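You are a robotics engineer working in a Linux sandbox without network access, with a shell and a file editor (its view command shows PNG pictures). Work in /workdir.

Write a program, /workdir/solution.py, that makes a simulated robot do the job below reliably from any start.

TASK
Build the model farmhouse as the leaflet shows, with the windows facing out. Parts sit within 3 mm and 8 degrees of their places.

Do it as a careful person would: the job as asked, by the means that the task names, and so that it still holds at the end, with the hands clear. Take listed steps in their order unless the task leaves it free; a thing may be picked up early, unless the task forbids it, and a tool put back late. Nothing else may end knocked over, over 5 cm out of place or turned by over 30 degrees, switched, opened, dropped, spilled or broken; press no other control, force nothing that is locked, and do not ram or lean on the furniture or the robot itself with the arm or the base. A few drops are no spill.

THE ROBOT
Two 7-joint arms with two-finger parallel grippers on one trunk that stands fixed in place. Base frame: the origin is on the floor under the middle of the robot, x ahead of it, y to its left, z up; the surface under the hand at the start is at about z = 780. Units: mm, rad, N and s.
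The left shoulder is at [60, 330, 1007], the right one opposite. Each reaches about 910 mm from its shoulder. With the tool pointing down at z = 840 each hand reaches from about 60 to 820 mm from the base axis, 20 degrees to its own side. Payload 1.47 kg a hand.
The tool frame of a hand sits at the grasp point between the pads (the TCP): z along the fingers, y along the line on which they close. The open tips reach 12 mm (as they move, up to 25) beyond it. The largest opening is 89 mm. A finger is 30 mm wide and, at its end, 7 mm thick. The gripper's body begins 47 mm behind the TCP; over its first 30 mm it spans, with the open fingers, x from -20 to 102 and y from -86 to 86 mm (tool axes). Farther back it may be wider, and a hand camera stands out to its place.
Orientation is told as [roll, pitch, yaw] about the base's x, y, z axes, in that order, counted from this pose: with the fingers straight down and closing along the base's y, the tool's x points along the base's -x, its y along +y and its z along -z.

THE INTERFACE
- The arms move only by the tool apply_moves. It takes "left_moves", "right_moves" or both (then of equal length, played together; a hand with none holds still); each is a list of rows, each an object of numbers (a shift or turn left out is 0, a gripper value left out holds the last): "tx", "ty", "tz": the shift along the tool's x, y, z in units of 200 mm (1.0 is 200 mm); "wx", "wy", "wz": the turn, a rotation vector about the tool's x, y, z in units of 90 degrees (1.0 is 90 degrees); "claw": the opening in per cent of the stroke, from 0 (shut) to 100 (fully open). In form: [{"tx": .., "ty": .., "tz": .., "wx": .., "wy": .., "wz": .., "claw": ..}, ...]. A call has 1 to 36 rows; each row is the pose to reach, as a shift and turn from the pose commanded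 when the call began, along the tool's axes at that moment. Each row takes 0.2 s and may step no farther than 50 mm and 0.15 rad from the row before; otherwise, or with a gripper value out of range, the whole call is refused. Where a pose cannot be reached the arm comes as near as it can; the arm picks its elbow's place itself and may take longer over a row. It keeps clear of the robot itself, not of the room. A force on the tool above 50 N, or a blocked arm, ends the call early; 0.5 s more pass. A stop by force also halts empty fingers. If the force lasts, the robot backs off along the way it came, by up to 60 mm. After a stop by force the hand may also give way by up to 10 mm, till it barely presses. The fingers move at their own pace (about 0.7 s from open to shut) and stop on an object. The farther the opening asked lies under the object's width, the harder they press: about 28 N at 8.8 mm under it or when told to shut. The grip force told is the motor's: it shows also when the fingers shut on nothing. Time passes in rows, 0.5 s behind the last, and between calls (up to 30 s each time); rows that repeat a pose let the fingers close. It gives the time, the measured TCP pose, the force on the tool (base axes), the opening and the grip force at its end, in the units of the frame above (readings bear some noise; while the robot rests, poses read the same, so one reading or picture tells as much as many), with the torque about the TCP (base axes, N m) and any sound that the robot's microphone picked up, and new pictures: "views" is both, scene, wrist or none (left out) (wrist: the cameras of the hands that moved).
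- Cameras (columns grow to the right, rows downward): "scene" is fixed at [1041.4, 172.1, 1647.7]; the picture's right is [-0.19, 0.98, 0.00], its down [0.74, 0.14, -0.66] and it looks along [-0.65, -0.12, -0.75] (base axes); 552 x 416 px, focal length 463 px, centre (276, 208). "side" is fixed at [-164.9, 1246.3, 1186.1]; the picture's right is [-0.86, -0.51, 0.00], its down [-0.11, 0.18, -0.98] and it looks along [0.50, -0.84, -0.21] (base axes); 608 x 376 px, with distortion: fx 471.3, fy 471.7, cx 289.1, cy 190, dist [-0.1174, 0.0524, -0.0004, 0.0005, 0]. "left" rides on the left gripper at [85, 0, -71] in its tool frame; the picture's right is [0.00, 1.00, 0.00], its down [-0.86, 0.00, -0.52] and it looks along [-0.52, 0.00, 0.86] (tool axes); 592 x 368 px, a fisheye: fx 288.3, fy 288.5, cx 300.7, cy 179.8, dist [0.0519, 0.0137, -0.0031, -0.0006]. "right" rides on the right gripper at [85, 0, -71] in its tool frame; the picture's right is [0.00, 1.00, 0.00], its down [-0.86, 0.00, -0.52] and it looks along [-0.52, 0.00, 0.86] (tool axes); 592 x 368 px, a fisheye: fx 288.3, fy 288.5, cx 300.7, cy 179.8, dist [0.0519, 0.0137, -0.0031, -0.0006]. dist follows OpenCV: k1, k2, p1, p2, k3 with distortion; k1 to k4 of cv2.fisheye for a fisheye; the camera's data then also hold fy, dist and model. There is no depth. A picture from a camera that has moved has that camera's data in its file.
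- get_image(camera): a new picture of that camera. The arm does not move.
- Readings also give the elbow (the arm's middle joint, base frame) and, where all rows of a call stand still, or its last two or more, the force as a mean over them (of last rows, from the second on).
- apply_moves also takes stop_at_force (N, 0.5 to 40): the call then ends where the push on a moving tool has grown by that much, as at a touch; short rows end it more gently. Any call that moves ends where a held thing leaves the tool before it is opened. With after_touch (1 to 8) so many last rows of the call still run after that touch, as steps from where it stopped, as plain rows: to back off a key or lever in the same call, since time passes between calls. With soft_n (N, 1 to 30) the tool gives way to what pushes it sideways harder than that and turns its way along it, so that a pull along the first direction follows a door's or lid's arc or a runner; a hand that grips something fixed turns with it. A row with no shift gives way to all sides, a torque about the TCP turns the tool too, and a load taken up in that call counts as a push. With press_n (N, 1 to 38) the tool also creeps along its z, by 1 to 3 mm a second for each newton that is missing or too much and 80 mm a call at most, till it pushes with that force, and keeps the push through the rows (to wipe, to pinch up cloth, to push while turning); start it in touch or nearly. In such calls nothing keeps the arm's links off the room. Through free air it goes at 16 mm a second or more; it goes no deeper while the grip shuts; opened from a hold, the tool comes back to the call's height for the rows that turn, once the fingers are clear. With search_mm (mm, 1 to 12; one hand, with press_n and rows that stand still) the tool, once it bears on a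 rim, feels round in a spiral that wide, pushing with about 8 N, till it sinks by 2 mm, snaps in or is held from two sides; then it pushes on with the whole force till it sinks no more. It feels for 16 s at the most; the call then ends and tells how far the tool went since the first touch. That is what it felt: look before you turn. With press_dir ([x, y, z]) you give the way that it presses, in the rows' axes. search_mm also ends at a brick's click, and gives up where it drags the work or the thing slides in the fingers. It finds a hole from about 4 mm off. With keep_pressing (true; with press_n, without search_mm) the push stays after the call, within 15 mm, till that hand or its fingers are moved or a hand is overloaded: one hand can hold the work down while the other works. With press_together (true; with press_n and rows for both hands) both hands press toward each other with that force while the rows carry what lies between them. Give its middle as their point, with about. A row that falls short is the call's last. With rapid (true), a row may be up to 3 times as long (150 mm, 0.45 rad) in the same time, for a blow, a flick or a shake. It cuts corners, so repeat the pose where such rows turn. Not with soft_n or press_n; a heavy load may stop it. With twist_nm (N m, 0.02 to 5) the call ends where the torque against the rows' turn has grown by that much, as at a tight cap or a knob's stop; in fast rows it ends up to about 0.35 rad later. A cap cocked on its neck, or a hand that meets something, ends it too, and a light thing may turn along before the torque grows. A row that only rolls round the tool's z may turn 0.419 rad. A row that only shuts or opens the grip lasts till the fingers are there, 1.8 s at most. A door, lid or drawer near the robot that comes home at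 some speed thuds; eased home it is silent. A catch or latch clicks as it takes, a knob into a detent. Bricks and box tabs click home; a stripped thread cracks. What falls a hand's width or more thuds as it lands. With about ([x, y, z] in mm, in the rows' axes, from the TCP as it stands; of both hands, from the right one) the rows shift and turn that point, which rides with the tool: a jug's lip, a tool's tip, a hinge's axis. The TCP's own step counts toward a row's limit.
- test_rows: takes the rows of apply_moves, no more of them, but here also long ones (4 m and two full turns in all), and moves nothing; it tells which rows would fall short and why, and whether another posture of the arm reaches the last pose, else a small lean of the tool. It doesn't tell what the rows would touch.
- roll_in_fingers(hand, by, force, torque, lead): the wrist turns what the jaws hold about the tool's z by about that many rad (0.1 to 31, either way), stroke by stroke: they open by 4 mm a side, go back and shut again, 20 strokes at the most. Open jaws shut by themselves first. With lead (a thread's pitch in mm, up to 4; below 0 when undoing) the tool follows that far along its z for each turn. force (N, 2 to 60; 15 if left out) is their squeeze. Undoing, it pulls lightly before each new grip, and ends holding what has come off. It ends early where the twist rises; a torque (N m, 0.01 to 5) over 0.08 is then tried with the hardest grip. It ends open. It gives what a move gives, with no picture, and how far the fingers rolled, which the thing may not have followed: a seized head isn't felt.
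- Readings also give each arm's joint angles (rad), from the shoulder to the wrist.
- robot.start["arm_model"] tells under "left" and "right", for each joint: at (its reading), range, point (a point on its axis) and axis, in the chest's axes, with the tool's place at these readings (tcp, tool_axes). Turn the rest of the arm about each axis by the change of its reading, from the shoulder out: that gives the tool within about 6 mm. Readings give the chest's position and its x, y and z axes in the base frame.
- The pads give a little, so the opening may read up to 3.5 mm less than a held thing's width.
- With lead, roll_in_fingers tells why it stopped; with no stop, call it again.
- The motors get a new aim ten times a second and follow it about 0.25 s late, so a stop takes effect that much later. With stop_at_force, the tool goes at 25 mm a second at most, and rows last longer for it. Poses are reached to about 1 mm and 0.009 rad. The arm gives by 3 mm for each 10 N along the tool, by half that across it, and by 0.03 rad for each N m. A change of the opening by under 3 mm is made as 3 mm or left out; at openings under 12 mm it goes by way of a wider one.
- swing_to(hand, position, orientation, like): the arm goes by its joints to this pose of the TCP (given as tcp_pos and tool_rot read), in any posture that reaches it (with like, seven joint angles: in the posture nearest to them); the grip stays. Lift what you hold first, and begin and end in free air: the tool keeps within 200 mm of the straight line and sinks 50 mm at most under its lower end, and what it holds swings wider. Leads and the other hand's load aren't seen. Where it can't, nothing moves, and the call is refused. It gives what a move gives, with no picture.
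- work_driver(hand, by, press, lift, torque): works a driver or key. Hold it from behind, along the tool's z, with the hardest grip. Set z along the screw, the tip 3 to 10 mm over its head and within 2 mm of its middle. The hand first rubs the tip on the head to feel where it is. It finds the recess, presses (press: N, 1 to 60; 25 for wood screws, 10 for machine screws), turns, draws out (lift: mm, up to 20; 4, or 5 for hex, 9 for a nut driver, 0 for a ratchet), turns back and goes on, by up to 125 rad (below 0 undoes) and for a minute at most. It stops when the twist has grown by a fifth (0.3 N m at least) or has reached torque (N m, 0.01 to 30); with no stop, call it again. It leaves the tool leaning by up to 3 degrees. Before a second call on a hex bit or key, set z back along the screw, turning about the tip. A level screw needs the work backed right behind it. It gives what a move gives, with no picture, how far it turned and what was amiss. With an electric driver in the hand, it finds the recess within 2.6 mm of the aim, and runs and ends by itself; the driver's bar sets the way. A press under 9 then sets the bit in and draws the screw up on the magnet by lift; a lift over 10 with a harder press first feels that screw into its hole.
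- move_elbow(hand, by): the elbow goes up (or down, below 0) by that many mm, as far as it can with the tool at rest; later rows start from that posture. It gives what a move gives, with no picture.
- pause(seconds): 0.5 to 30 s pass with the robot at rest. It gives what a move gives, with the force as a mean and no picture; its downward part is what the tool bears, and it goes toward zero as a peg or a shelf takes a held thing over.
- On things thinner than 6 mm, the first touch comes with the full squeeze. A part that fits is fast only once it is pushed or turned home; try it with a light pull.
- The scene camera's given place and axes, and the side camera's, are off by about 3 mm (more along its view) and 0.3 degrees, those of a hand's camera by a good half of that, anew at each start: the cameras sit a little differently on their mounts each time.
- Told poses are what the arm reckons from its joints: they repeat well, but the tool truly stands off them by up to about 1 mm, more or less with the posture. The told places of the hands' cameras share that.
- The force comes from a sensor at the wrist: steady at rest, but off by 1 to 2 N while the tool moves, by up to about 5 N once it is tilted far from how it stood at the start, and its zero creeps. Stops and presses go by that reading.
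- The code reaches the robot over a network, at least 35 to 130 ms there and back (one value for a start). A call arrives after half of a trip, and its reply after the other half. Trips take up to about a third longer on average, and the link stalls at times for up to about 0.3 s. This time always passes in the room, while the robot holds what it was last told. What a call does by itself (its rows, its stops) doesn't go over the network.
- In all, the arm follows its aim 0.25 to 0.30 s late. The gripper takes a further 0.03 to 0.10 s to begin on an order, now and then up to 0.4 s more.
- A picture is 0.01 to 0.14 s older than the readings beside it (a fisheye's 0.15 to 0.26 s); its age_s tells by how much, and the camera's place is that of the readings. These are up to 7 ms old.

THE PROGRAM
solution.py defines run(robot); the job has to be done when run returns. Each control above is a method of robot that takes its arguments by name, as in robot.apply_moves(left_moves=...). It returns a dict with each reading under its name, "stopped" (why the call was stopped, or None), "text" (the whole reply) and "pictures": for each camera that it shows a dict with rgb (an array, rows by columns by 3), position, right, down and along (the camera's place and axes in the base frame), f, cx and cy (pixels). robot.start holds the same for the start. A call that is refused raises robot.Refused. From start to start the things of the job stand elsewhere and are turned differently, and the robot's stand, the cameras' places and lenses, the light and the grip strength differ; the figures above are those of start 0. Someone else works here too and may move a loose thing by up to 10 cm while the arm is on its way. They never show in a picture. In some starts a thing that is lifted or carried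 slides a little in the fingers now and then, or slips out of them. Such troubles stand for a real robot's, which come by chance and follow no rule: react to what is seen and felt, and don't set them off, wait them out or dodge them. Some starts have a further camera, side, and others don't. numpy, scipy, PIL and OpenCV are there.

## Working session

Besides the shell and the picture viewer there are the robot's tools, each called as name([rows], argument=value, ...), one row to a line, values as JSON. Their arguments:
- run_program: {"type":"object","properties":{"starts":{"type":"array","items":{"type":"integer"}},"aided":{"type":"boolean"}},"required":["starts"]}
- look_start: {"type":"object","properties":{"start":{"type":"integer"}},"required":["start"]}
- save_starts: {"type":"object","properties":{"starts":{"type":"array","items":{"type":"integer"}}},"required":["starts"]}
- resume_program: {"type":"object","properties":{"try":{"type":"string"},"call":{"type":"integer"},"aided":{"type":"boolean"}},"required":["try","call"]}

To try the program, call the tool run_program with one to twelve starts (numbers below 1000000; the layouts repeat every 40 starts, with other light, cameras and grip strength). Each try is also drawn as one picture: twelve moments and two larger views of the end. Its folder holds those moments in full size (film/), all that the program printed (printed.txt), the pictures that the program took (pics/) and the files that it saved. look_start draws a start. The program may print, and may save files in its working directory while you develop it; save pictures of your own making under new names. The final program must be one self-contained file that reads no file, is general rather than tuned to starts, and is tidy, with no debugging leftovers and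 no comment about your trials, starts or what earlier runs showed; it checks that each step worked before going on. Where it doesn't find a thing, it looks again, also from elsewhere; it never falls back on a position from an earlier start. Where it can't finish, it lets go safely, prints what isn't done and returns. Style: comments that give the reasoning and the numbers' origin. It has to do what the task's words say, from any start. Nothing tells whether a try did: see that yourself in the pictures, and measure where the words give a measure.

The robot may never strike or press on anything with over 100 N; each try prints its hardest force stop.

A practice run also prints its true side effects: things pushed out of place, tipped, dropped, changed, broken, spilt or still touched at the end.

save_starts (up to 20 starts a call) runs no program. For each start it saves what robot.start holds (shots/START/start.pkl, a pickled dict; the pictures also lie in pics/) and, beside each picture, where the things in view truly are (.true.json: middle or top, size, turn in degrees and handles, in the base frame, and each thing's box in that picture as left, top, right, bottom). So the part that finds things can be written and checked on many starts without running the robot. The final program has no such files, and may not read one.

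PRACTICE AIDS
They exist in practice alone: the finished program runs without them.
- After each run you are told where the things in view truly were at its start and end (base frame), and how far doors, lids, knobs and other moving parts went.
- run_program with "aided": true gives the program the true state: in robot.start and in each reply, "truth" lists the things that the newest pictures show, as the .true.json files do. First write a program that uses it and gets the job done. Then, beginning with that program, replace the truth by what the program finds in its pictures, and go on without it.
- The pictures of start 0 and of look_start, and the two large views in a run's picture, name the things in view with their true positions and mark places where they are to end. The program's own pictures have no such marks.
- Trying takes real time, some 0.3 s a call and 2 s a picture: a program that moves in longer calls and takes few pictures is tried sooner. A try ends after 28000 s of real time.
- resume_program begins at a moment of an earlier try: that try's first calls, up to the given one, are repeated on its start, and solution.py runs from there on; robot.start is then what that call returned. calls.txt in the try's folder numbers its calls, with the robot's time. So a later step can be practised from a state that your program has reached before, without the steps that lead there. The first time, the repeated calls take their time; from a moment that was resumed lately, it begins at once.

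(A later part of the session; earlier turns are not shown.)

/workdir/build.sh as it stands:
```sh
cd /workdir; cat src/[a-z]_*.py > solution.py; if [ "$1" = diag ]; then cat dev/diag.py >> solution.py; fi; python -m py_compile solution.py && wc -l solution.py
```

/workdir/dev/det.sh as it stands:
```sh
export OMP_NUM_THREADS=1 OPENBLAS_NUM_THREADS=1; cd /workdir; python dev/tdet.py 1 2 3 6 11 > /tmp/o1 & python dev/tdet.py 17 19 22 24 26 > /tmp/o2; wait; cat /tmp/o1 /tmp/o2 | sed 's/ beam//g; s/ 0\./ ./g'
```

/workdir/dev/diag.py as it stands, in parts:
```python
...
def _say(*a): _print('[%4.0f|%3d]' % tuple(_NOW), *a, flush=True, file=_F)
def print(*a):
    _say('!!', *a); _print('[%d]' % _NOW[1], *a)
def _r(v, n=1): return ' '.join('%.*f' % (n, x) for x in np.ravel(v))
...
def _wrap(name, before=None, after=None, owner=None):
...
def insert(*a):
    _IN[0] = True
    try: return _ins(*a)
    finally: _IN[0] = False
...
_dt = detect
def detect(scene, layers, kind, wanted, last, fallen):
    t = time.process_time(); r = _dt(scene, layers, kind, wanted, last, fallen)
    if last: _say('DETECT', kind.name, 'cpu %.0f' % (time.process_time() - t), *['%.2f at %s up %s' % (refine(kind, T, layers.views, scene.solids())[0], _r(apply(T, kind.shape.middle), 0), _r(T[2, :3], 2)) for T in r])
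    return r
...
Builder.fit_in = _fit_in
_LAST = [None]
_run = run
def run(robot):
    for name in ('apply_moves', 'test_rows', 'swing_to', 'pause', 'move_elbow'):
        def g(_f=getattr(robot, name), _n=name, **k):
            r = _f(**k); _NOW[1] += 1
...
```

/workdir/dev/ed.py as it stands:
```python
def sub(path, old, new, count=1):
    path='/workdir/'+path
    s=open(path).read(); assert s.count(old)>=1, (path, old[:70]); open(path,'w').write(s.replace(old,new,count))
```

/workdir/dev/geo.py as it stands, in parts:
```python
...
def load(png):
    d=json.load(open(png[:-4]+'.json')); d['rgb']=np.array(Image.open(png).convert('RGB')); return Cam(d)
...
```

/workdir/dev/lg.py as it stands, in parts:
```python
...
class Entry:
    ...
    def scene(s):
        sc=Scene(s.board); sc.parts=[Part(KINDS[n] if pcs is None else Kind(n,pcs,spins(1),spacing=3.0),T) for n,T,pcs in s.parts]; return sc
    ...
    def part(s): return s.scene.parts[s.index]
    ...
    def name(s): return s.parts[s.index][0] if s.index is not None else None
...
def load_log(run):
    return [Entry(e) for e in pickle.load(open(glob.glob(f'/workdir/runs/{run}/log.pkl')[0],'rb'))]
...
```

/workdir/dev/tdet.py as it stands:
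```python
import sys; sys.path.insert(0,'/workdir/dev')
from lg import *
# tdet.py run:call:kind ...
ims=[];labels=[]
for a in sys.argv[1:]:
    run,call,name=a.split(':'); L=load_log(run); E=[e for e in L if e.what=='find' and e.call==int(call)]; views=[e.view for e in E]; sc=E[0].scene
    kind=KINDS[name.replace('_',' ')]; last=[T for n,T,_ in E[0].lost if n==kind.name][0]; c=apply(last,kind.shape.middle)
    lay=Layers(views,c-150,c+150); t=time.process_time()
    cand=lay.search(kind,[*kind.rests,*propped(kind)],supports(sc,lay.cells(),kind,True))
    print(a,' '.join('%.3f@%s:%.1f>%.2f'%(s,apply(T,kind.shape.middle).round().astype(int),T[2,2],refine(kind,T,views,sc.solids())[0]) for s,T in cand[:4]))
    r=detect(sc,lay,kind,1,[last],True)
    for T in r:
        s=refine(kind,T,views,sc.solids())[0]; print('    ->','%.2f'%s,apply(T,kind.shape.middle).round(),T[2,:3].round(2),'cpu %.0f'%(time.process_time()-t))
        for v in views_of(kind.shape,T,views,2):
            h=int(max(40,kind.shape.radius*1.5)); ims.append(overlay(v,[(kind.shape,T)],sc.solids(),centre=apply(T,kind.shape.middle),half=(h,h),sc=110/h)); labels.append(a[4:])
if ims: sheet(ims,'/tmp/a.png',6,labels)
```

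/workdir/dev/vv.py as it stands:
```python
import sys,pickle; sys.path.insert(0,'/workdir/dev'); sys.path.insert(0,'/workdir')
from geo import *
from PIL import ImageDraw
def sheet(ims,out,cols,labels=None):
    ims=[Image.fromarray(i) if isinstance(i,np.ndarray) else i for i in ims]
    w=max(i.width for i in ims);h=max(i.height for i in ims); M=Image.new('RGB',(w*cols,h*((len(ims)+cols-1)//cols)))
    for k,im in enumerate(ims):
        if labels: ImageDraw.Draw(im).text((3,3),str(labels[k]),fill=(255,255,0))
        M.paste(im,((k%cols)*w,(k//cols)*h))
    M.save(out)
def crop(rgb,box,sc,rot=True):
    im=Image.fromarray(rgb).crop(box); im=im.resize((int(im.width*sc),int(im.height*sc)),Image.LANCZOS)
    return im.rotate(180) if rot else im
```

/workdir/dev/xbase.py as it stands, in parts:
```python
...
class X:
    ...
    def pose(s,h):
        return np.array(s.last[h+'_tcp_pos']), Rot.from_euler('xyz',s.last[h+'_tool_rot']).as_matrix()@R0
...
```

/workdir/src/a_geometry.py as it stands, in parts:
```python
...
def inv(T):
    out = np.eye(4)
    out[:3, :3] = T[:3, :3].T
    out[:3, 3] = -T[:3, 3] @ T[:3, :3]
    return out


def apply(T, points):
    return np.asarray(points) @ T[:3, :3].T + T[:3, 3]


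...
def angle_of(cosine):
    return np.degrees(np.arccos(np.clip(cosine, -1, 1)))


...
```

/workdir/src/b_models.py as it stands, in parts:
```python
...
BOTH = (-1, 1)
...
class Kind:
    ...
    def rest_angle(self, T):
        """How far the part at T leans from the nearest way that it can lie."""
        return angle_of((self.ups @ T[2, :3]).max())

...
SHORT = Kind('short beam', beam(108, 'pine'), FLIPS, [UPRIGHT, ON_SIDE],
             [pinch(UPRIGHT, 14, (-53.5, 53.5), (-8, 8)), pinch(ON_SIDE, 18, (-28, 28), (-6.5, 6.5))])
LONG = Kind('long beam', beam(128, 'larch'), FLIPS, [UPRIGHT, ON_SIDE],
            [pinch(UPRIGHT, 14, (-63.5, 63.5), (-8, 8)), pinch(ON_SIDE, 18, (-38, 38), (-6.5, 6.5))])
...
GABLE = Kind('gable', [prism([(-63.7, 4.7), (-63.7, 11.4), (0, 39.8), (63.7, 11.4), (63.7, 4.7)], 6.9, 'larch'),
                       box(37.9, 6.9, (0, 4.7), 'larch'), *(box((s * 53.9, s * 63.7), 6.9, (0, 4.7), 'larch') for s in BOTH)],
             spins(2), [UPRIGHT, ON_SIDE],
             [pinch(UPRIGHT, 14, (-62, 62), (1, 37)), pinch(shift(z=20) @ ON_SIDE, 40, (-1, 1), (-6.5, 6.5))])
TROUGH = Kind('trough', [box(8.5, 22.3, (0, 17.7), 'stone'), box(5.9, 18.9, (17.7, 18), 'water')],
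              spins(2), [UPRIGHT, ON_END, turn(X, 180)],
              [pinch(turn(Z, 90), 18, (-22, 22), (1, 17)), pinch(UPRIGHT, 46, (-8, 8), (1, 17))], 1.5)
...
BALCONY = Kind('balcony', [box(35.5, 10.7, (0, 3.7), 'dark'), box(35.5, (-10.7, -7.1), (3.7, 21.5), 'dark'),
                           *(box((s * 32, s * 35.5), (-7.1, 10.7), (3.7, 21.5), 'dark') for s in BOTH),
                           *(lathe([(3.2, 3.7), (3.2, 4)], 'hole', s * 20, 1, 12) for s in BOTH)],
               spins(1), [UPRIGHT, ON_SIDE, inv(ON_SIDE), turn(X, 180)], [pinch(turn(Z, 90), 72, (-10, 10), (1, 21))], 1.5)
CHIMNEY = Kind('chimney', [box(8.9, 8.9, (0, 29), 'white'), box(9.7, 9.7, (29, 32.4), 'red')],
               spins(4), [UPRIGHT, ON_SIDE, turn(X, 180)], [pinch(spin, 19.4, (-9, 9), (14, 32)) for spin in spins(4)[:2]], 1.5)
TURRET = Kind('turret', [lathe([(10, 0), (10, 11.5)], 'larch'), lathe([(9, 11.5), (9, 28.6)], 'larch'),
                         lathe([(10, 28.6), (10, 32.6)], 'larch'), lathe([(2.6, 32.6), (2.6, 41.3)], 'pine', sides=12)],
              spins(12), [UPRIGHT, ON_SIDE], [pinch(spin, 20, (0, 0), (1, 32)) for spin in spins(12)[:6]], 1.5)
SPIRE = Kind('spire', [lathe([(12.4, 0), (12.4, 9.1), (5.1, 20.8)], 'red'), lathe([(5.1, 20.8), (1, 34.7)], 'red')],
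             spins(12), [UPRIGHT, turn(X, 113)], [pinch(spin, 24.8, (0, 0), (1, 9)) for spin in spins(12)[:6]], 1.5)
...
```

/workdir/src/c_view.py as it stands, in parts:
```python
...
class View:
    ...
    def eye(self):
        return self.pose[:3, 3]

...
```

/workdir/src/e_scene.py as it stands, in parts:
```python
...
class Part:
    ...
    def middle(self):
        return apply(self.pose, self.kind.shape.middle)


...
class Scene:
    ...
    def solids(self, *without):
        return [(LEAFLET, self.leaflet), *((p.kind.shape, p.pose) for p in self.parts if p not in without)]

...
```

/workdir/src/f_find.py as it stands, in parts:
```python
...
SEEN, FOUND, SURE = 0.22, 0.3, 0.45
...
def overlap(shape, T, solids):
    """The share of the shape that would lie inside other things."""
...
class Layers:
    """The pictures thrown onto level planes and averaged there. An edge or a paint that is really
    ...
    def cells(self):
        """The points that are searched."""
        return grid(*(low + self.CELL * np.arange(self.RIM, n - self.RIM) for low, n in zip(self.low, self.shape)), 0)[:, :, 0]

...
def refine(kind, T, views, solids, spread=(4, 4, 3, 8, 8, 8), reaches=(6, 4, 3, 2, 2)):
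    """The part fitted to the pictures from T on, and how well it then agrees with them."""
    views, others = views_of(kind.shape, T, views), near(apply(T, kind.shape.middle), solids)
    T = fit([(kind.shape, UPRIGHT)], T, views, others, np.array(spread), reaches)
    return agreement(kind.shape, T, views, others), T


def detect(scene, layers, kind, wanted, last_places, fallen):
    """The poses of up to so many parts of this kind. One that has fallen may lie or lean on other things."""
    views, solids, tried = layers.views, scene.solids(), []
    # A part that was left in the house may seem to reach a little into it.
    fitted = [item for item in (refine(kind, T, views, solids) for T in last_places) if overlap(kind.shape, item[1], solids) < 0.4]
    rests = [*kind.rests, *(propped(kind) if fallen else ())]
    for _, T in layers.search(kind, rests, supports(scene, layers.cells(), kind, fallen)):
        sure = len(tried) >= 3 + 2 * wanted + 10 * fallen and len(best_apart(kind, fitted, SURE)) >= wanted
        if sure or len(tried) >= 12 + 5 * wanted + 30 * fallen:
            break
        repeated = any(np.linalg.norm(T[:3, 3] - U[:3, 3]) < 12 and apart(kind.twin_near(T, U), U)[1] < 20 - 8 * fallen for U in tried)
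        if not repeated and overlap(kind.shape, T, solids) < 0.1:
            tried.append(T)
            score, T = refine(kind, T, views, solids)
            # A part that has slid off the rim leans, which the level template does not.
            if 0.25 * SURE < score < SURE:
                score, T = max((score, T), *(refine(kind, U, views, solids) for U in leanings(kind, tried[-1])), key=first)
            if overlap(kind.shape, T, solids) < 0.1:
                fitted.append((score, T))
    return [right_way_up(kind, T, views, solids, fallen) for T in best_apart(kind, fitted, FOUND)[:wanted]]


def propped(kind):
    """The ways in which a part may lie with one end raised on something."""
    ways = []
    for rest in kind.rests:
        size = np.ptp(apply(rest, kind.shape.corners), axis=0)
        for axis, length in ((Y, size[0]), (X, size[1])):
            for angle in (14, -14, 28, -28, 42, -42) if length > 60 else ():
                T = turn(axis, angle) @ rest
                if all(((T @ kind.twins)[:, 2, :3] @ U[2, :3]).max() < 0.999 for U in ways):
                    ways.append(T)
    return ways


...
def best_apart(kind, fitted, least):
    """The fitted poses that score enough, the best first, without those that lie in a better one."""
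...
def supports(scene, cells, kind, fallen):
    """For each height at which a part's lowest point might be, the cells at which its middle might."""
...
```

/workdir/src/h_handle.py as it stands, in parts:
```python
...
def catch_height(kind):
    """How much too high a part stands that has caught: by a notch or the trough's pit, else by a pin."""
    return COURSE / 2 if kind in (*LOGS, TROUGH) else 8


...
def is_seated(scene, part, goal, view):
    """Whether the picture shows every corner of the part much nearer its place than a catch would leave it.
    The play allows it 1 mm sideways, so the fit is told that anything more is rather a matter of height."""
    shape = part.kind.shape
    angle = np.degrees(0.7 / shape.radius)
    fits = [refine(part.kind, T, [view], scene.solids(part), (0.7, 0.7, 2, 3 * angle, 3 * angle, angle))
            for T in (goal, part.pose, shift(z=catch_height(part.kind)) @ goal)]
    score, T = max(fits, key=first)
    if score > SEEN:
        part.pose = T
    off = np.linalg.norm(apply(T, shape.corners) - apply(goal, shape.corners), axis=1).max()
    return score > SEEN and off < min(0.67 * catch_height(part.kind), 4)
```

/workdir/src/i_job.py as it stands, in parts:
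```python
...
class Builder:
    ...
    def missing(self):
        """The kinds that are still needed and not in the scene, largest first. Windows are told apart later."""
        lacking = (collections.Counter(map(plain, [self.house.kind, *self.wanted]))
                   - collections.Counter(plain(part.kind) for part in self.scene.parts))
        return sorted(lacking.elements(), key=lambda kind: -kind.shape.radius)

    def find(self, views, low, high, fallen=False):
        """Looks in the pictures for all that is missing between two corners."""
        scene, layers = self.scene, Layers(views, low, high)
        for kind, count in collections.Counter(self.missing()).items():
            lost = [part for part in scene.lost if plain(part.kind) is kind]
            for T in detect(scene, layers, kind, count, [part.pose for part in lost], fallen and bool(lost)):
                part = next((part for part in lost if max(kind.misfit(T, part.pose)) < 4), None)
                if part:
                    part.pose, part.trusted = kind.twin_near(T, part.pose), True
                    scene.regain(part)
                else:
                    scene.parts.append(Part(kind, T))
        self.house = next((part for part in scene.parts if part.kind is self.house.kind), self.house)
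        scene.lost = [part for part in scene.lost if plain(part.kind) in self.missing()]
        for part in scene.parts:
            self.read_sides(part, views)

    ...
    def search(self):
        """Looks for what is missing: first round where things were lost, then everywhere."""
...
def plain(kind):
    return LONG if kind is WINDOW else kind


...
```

View /tmp/a.png

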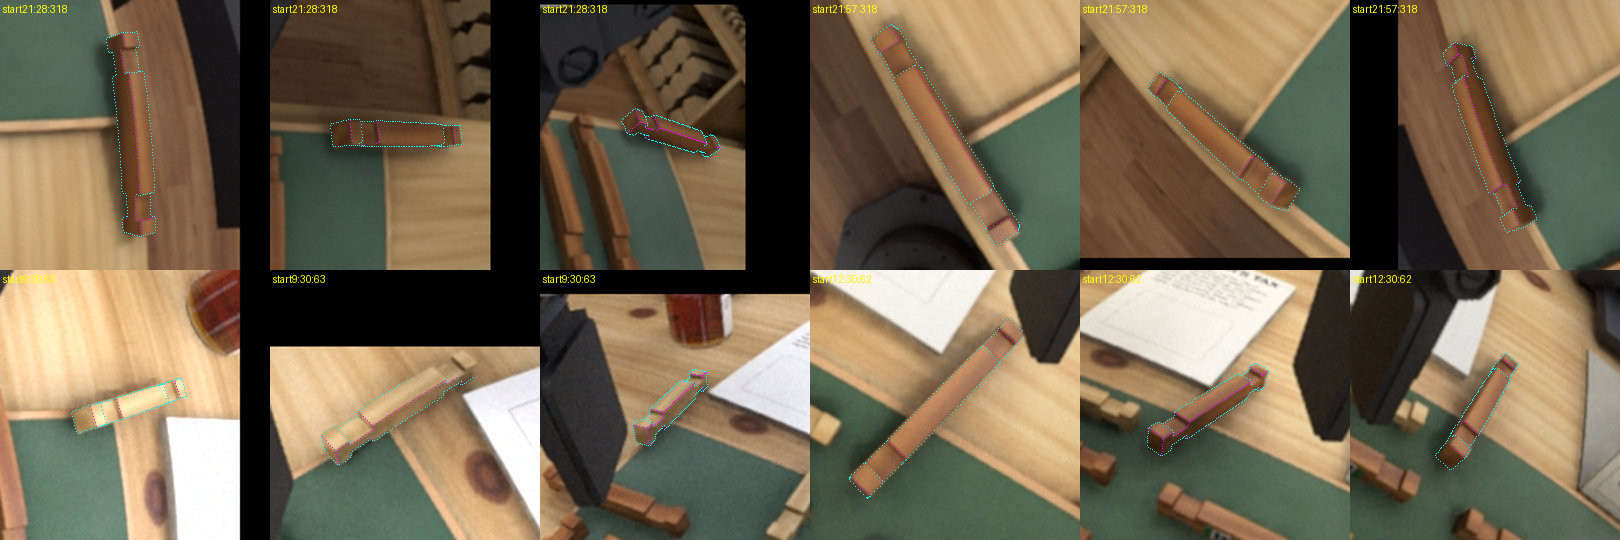

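```bash
cd /workdir; python - <<'E'
import sys; sys.path.insert(0,'dev')
from ed import sub
sub('src/f_find.py','''def detect(scene, layers, kind, wanted, last_places, fallen):
    """The poses of up to so many parts of this kind. One that has fallen may lie or lean on other things."""''','''def detect(scene, layers, kind, wanted, last_places, fallen, on_rim):
    """The poses of up to so many parts of this kind. One that has fallen may lie or lean on other things.
    With on_rim it looks for those that have tipped over the board's rim, which tilts a beam by 8 degrees."""''')
sub('src/f_find.py','''    rests = [*kind.rests, *(propped(kind) if fallen else ())]
''','''    rests = propped(kind, [8]) if on_rim else [*kind.rests, *propped(kind, [14, 28, 42] * fallen)]
''')
sub('src/f_find.py','''def propped(kind):
    """The ways in which a part may lie with one end raised on something."""''','''def propped(kind, angles):
    """The ways in which a part may lie with one end raised on something. Short parts do not stay so."""''')
sub('src/f_find.py','''            for angle in (14, -14, 28, -28, 42, -42) if length > 60 else ():
''','''            for angle in np.outer(angles, BOTH).ravel() if length > 60 else ():
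''')
sub('src/i_job.py','''        for kind, count in collections.Counter(self.missing()).items():
            lost = [part for part in scene.lost if plain(part.kind) is kind]
            for T in detect(scene, layers, kind, count, [part.pose for part in lost], fallen and bool(lost)):
''','''        for on_rim, kind in itertools.product((False, True), dict.fromkeys(self.missing())):
            lost, count = [part for part in scene.lost if plain(part.kind) is kind], self.missing().count(kind)
            for T in detect(scene, layers, kind, count, [part.pose for part in lost], fallen and bool(lost), on_rim) if count else ():
''')
sub('dev/diag.py','''def detect(scene, layers, kind, wanted, last, fallen):
    t = time.process_time(); r = _dt(scene, layers, kind, wanted, last, fallen)
    if last: _say''','''def detect(scene, layers, kind, wanted, last, fallen, on_rim):
    t = time.process_time(); r = _dt(scene, layers, kind, wanted, last, fallen, on_rim)
    if last or on_rim: _say''')
sub('dev/tdet.py','propped(kind)','propped(kind,[14,28,42])'); sub('dev/tdet.py','[last],True)','[last],True,False)')
E
cat > dev/tsurv.py <<'E'
import sys; sys.path.insert(0,'/workdir/dev')
from lg import *
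# tsurv.py run:call ... -- the first survey of a logged run, from an empty scene
for a in sys.argv[1:]:
    run,call=a.split(':'); L=load_log(run); E=[e for e in L if e.what=='find' and e.call==int(call)]; views=[e.view for e in E]; B=E[0].board; t=time.process_time()
    class R: start=pickle.load(open('/workdir/shots/1/start.pkl','rb'))
    b=Builder(R); b.scene=Scene(B); b.find(views,B[:3,3]-[170,580,0],B[:3,3]+[250,580,0])
    sc=sorted((round(float(refine(p.kind,p.pose,views,b.scene.solids(p))[0]),2),p.kind.name,p.middle.round().tolist(),round(float(p.kind.rest_angle(p.pose)))) for p in b.scene.parts)
    print(a,'missing',[k.name for k in b.missing()],[s for k,s in enumerate(sc) if k<1 or s[3]>0],'%.0fs'%(time.process_time()-t))
E
(python dev/tsurv.py 023_start21:28 023_start21:57 &  python dev/tsurv.py 023_start9:30 023_start12:30; wait)
```

```text
023_start9:30 missing ['short beam'] [(0.43, 'short beam', [515.0, 270.0, 796.0], 8), (0.73, 'roof', [472.0, -329.0, 816.0], 3)] 38s
023_start12:30 missing [] [(0.38, 'turret', [254.0, -87.0, 811.0], 0), (0.39, 'long beam', [514.0, 189.0, 796.0], 8)] 43s
023_start21:28 missing [] [(0.41, 'long beam', [393.0, 367.0, 797.0], 7)] 44s
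023_start21:57 missing [] [(0.38, 'balcony', [421.0, -91.0, 798.0], 0), (0.38, 'long beam', [392.0, 367.0, 797.0], 7)] 41s
```

```bash
cd /workdir; cat > /tmp/t7.py <<'E'
import sys; sys.path.insert(0,'/workdir/dev')
from lg import *
L=load_log('023_start9'); E=[e for e in L if e.what=='find' and e.call==30]; views=[e.view for e in E]; B=E[0].board
sc=[e for e in L if e.call>30][0].scene
lay=Layers(views,B[:3,3]-[170,580,0],B[:3,3]+[250,580,0])
for rests in (SHORT.rests,propped(SHORT,[8])):
    c=[(s,T) for s,T in lay.search(SHORT,rests,supports(sc,lay.cells(),SHORT,False)) if overlap(SHORT.shape,T,sc.solids())<0.1]
    print(len(c),[(k,round(float(s),3)) for k,(s,T) in enumerate(c) if np.linalg.norm(T[:3,3]-[514,510,796])<15])
    print([(round(float(s),3),apply(inv(B),T[:3,3]).round().astype(int).tolist()) for s,T in c[:24]])
E
python /tmp/t7.py
```

```text
467 [(74, 0.026), (107, 0.024), (131, 0.023), (151, 0.023), (199, 0.021), (266, 0.019), (377, 0.017), (417, 0.016), (418, 0.016)]
[(0.045, [-88, -460, -2]), (0.043, [-88, -458, -1]), (0.042, [-84, -460, 8]), (0.042, [-20, 462, -2]), (0.04, [136, 272, -2]), (0.04, [-88, -460, 2]), (0.038, [-86, -460, 7]), (0.038, [-30, 456, 2]), (0.037, [-86, -460, 4]), (0.036, [136, 360, -2]), (0.036, [-90, 460, -2]), (0.036, [134, 258, 0]), (0.035, [116, -548, -2]), (0.034, [-100, -460, -2]), (0.034, [108, -546, -2]), (0.033, [-22, 458, 2]), (0.032, [-86, 450, 8]), (0.032, [-134, -18, -1]), (0.032, [-4, 456, 2]), (0.032, [100, -550, -2]), (0.032, [100, -546, -1]), (0.032, [-134, 184, 2]), (0.032, [-12, 458, 2]), (0.031, [-96, -456, 4])]
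571 [(68, 0.03), (104, 0.028), (233, 0.022), (284, 0.021), (352, 0.02), (393, 0.019), (394, 0.018), (455, 0.017), (495, 0.016), (533, 0.016)]
[(0.047, [-88, -458, 5]), (0.046, [-86, -464, 14]), (0.046, [-86, -462, 16]), (0.045, [-88, -460, 7]), (0.044, [-86, -460, 11]), (0.04, [-86, -462, 9]), (0.04, [100, -542, 7]), (0.038, [-10, 448, 16]), (0.038, [-112, -506, 6]), (0.038, [132, 356, 16]), (0.038, [-116, 480, 5]), (0.037, [-44, -506, 5]), (0.037, [-86, 454, 14]), (0.037, [134, 404, 7]), (0.037, [132, 398, 16]), (0.037, [-120, -506, 5]), (0.035, [-134, 182, 5]), (0.035, [132, 410, 16]), (0.035, [132, 356, 11]), (0.035, [132, 368, 16]), (0.035, [-12, 482, 5]), (0.035, [-12, 456, 11]), (0.035, [-86, 454, 16]), (0.035, [-86, 222, 14])]
```

```bash
cd /workdir; python - <<'E'
import sys; sys.path.insert(0,'dev')
from ed import sub
sub('src/f_find.py','''        sure = len(tried) >= 3 + 2 * wanted + 10 * fallen and len(best_apart(kind, fitted, SURE)) >= wanted
        if sure or len(tried) >= 12 + 5 * wanted + 30 * fallen:
            break
''','''        # Pine on the pine table shows so faintly that it may come after dozens of places on the board's rim.
        least = SURE if len(tried) < 12 + 5 * wanted + 30 * fallen else FOUND
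        if len(tried) >= 3 + 2 * wanted + 10 * fallen and len(best_apart(kind, fitted, least)) >= wanted or len(tried) >= 70:
            break
''')
E
cat > /tmp/t8.py <<'E'
import sys; sys.path.insert(0,'/workdir/dev')
from lg import *
import lib
# phantom scores: ask for one more than there is
ba=lib.best_apart; top=[0]
def f(kind,fitted,least):
    top[0]=max(fitted,key=first,default=(0,np.eye(4))); return ba(kind,fitted,least)
lib.best_apart=f
for a in sys.argv[1:]:
    run,call=a.split(':'); L=load_log(run); E=[e for e in L if e.what=='find' and e.call==int(call)]; views=[e.view for e in E]; B=E[0].board
    sc=[e for e in L if e.what=='confirm'][0].scene; lay=Layers(views,B[:3,3]-[170,580,0],B[:3,3]+[250,580,0]); out=[]
    for kind in (SHORT,LONG,GABLE,TURRET,CHIMNEY,TROUGH,BALCONY,SPIRE):
        t=time.process_time(); lib.detect(sc,lay,kind,1,[],False,False); out.append('%s %.2f (%.0fs)'%(kind.name[:5],top[0][0],time.process_time()-t))
    print(a,*out)
E
(python dev/tsurv.py 023_start9:30; python /tmp/t8.py 023_start9:30 023_start14:28) & python /tmp/t8.py 023_start11:30 023_start17:32 023_start18:29; wait
```

```text
023_start9:30 missing [] [(0.43, 'short beam', [515.0, 270.0, 796.0], 8), (0.5, 'short beam', [514.0, 510.0, 796.0], 8), (0.73, 'roof', [472.0, -329.0, 816.0], 3)] 51s
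023_start11:30 short 0.29 (13s) long  0.24 (2s) gable 0.30 (3s) turre 0.23 (2s) chimn 0.28 (4s) troug 0.23 (7s) balco 0.21 (4s) spire 0.00 (0s)
023_start17:32 short 0.25 (13s) long  0.21 (2s) gable 0.20 (6s) turre 0.18 (2s) chimn 0.25 (2s) troug 0.46 (1s) balco 0.35 (7s) spire 0.00 (0s)
023_start18:29 short 0.24 (12s) long  0.24 (3s) gable 0.19 (4s) turre 0.20 (1s) chimn 0.26 (3s) troug 0.26 (5s) balco 0.31 (3s) spire 0.00 (0s)
023_start9:30 short 0.26 (14s) long  0.24 (1s) gable 0.14 (3s) turre 0.20 (1s) chimn 0.31 (3s) troug 0.35 (2s) balco 0.20 (6s) spire 0.00 (0s)
023_start14:28 short 0.24 (13s) long  0.22 (2s) gable 0.25 (4s) turre 0.20 (2s) chimn 0.23 (3s) troug 0.27 (8s) balco 0.30 (2s) spire 0.00 (0s)
```

```bash
cd /workdir; python - <<'E'
import sys; sys.path.insert(0,'dev')
from ed import sub
sub('src/h_handle.py','''    off = np.linalg.norm(apply(T, shape.corners) - apply(goal, shape.corners), axis=1).max()
    return score > SEEN and off < min(0.67 * catch_height(part.kind), 4)''','''    errors = apply(T, shape.corners) - apply(goal, shape.corners)
    # Nothing can sink into the house, so a corner that looks too low is half the picture's error.
    errors[errors[:, 2] < 0, 2] /= 2
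    return score > SEEN and np.linalg.norm(errors, axis=1).max() < min(0.67 * catch_height(part.kind), 4)''')
sub('dev/diag.py',"_LAST = [None]\n","""_LAST = [None]
def _after_follow(c, r, self, *a, **k):
    if np.linalg.norm(self.force) > 6: _say('!! FORCE', self.name, _r(self.force), 'at', _r(self.pose[:3, 3], 0), 'tilt %.0f' % angle_of(-self.pose[2, 2]))
_wrap('follow', after=_after_follow, owner=Arm)
""")
E
bash build.sh diag
```

```text
2102 solution.py
```

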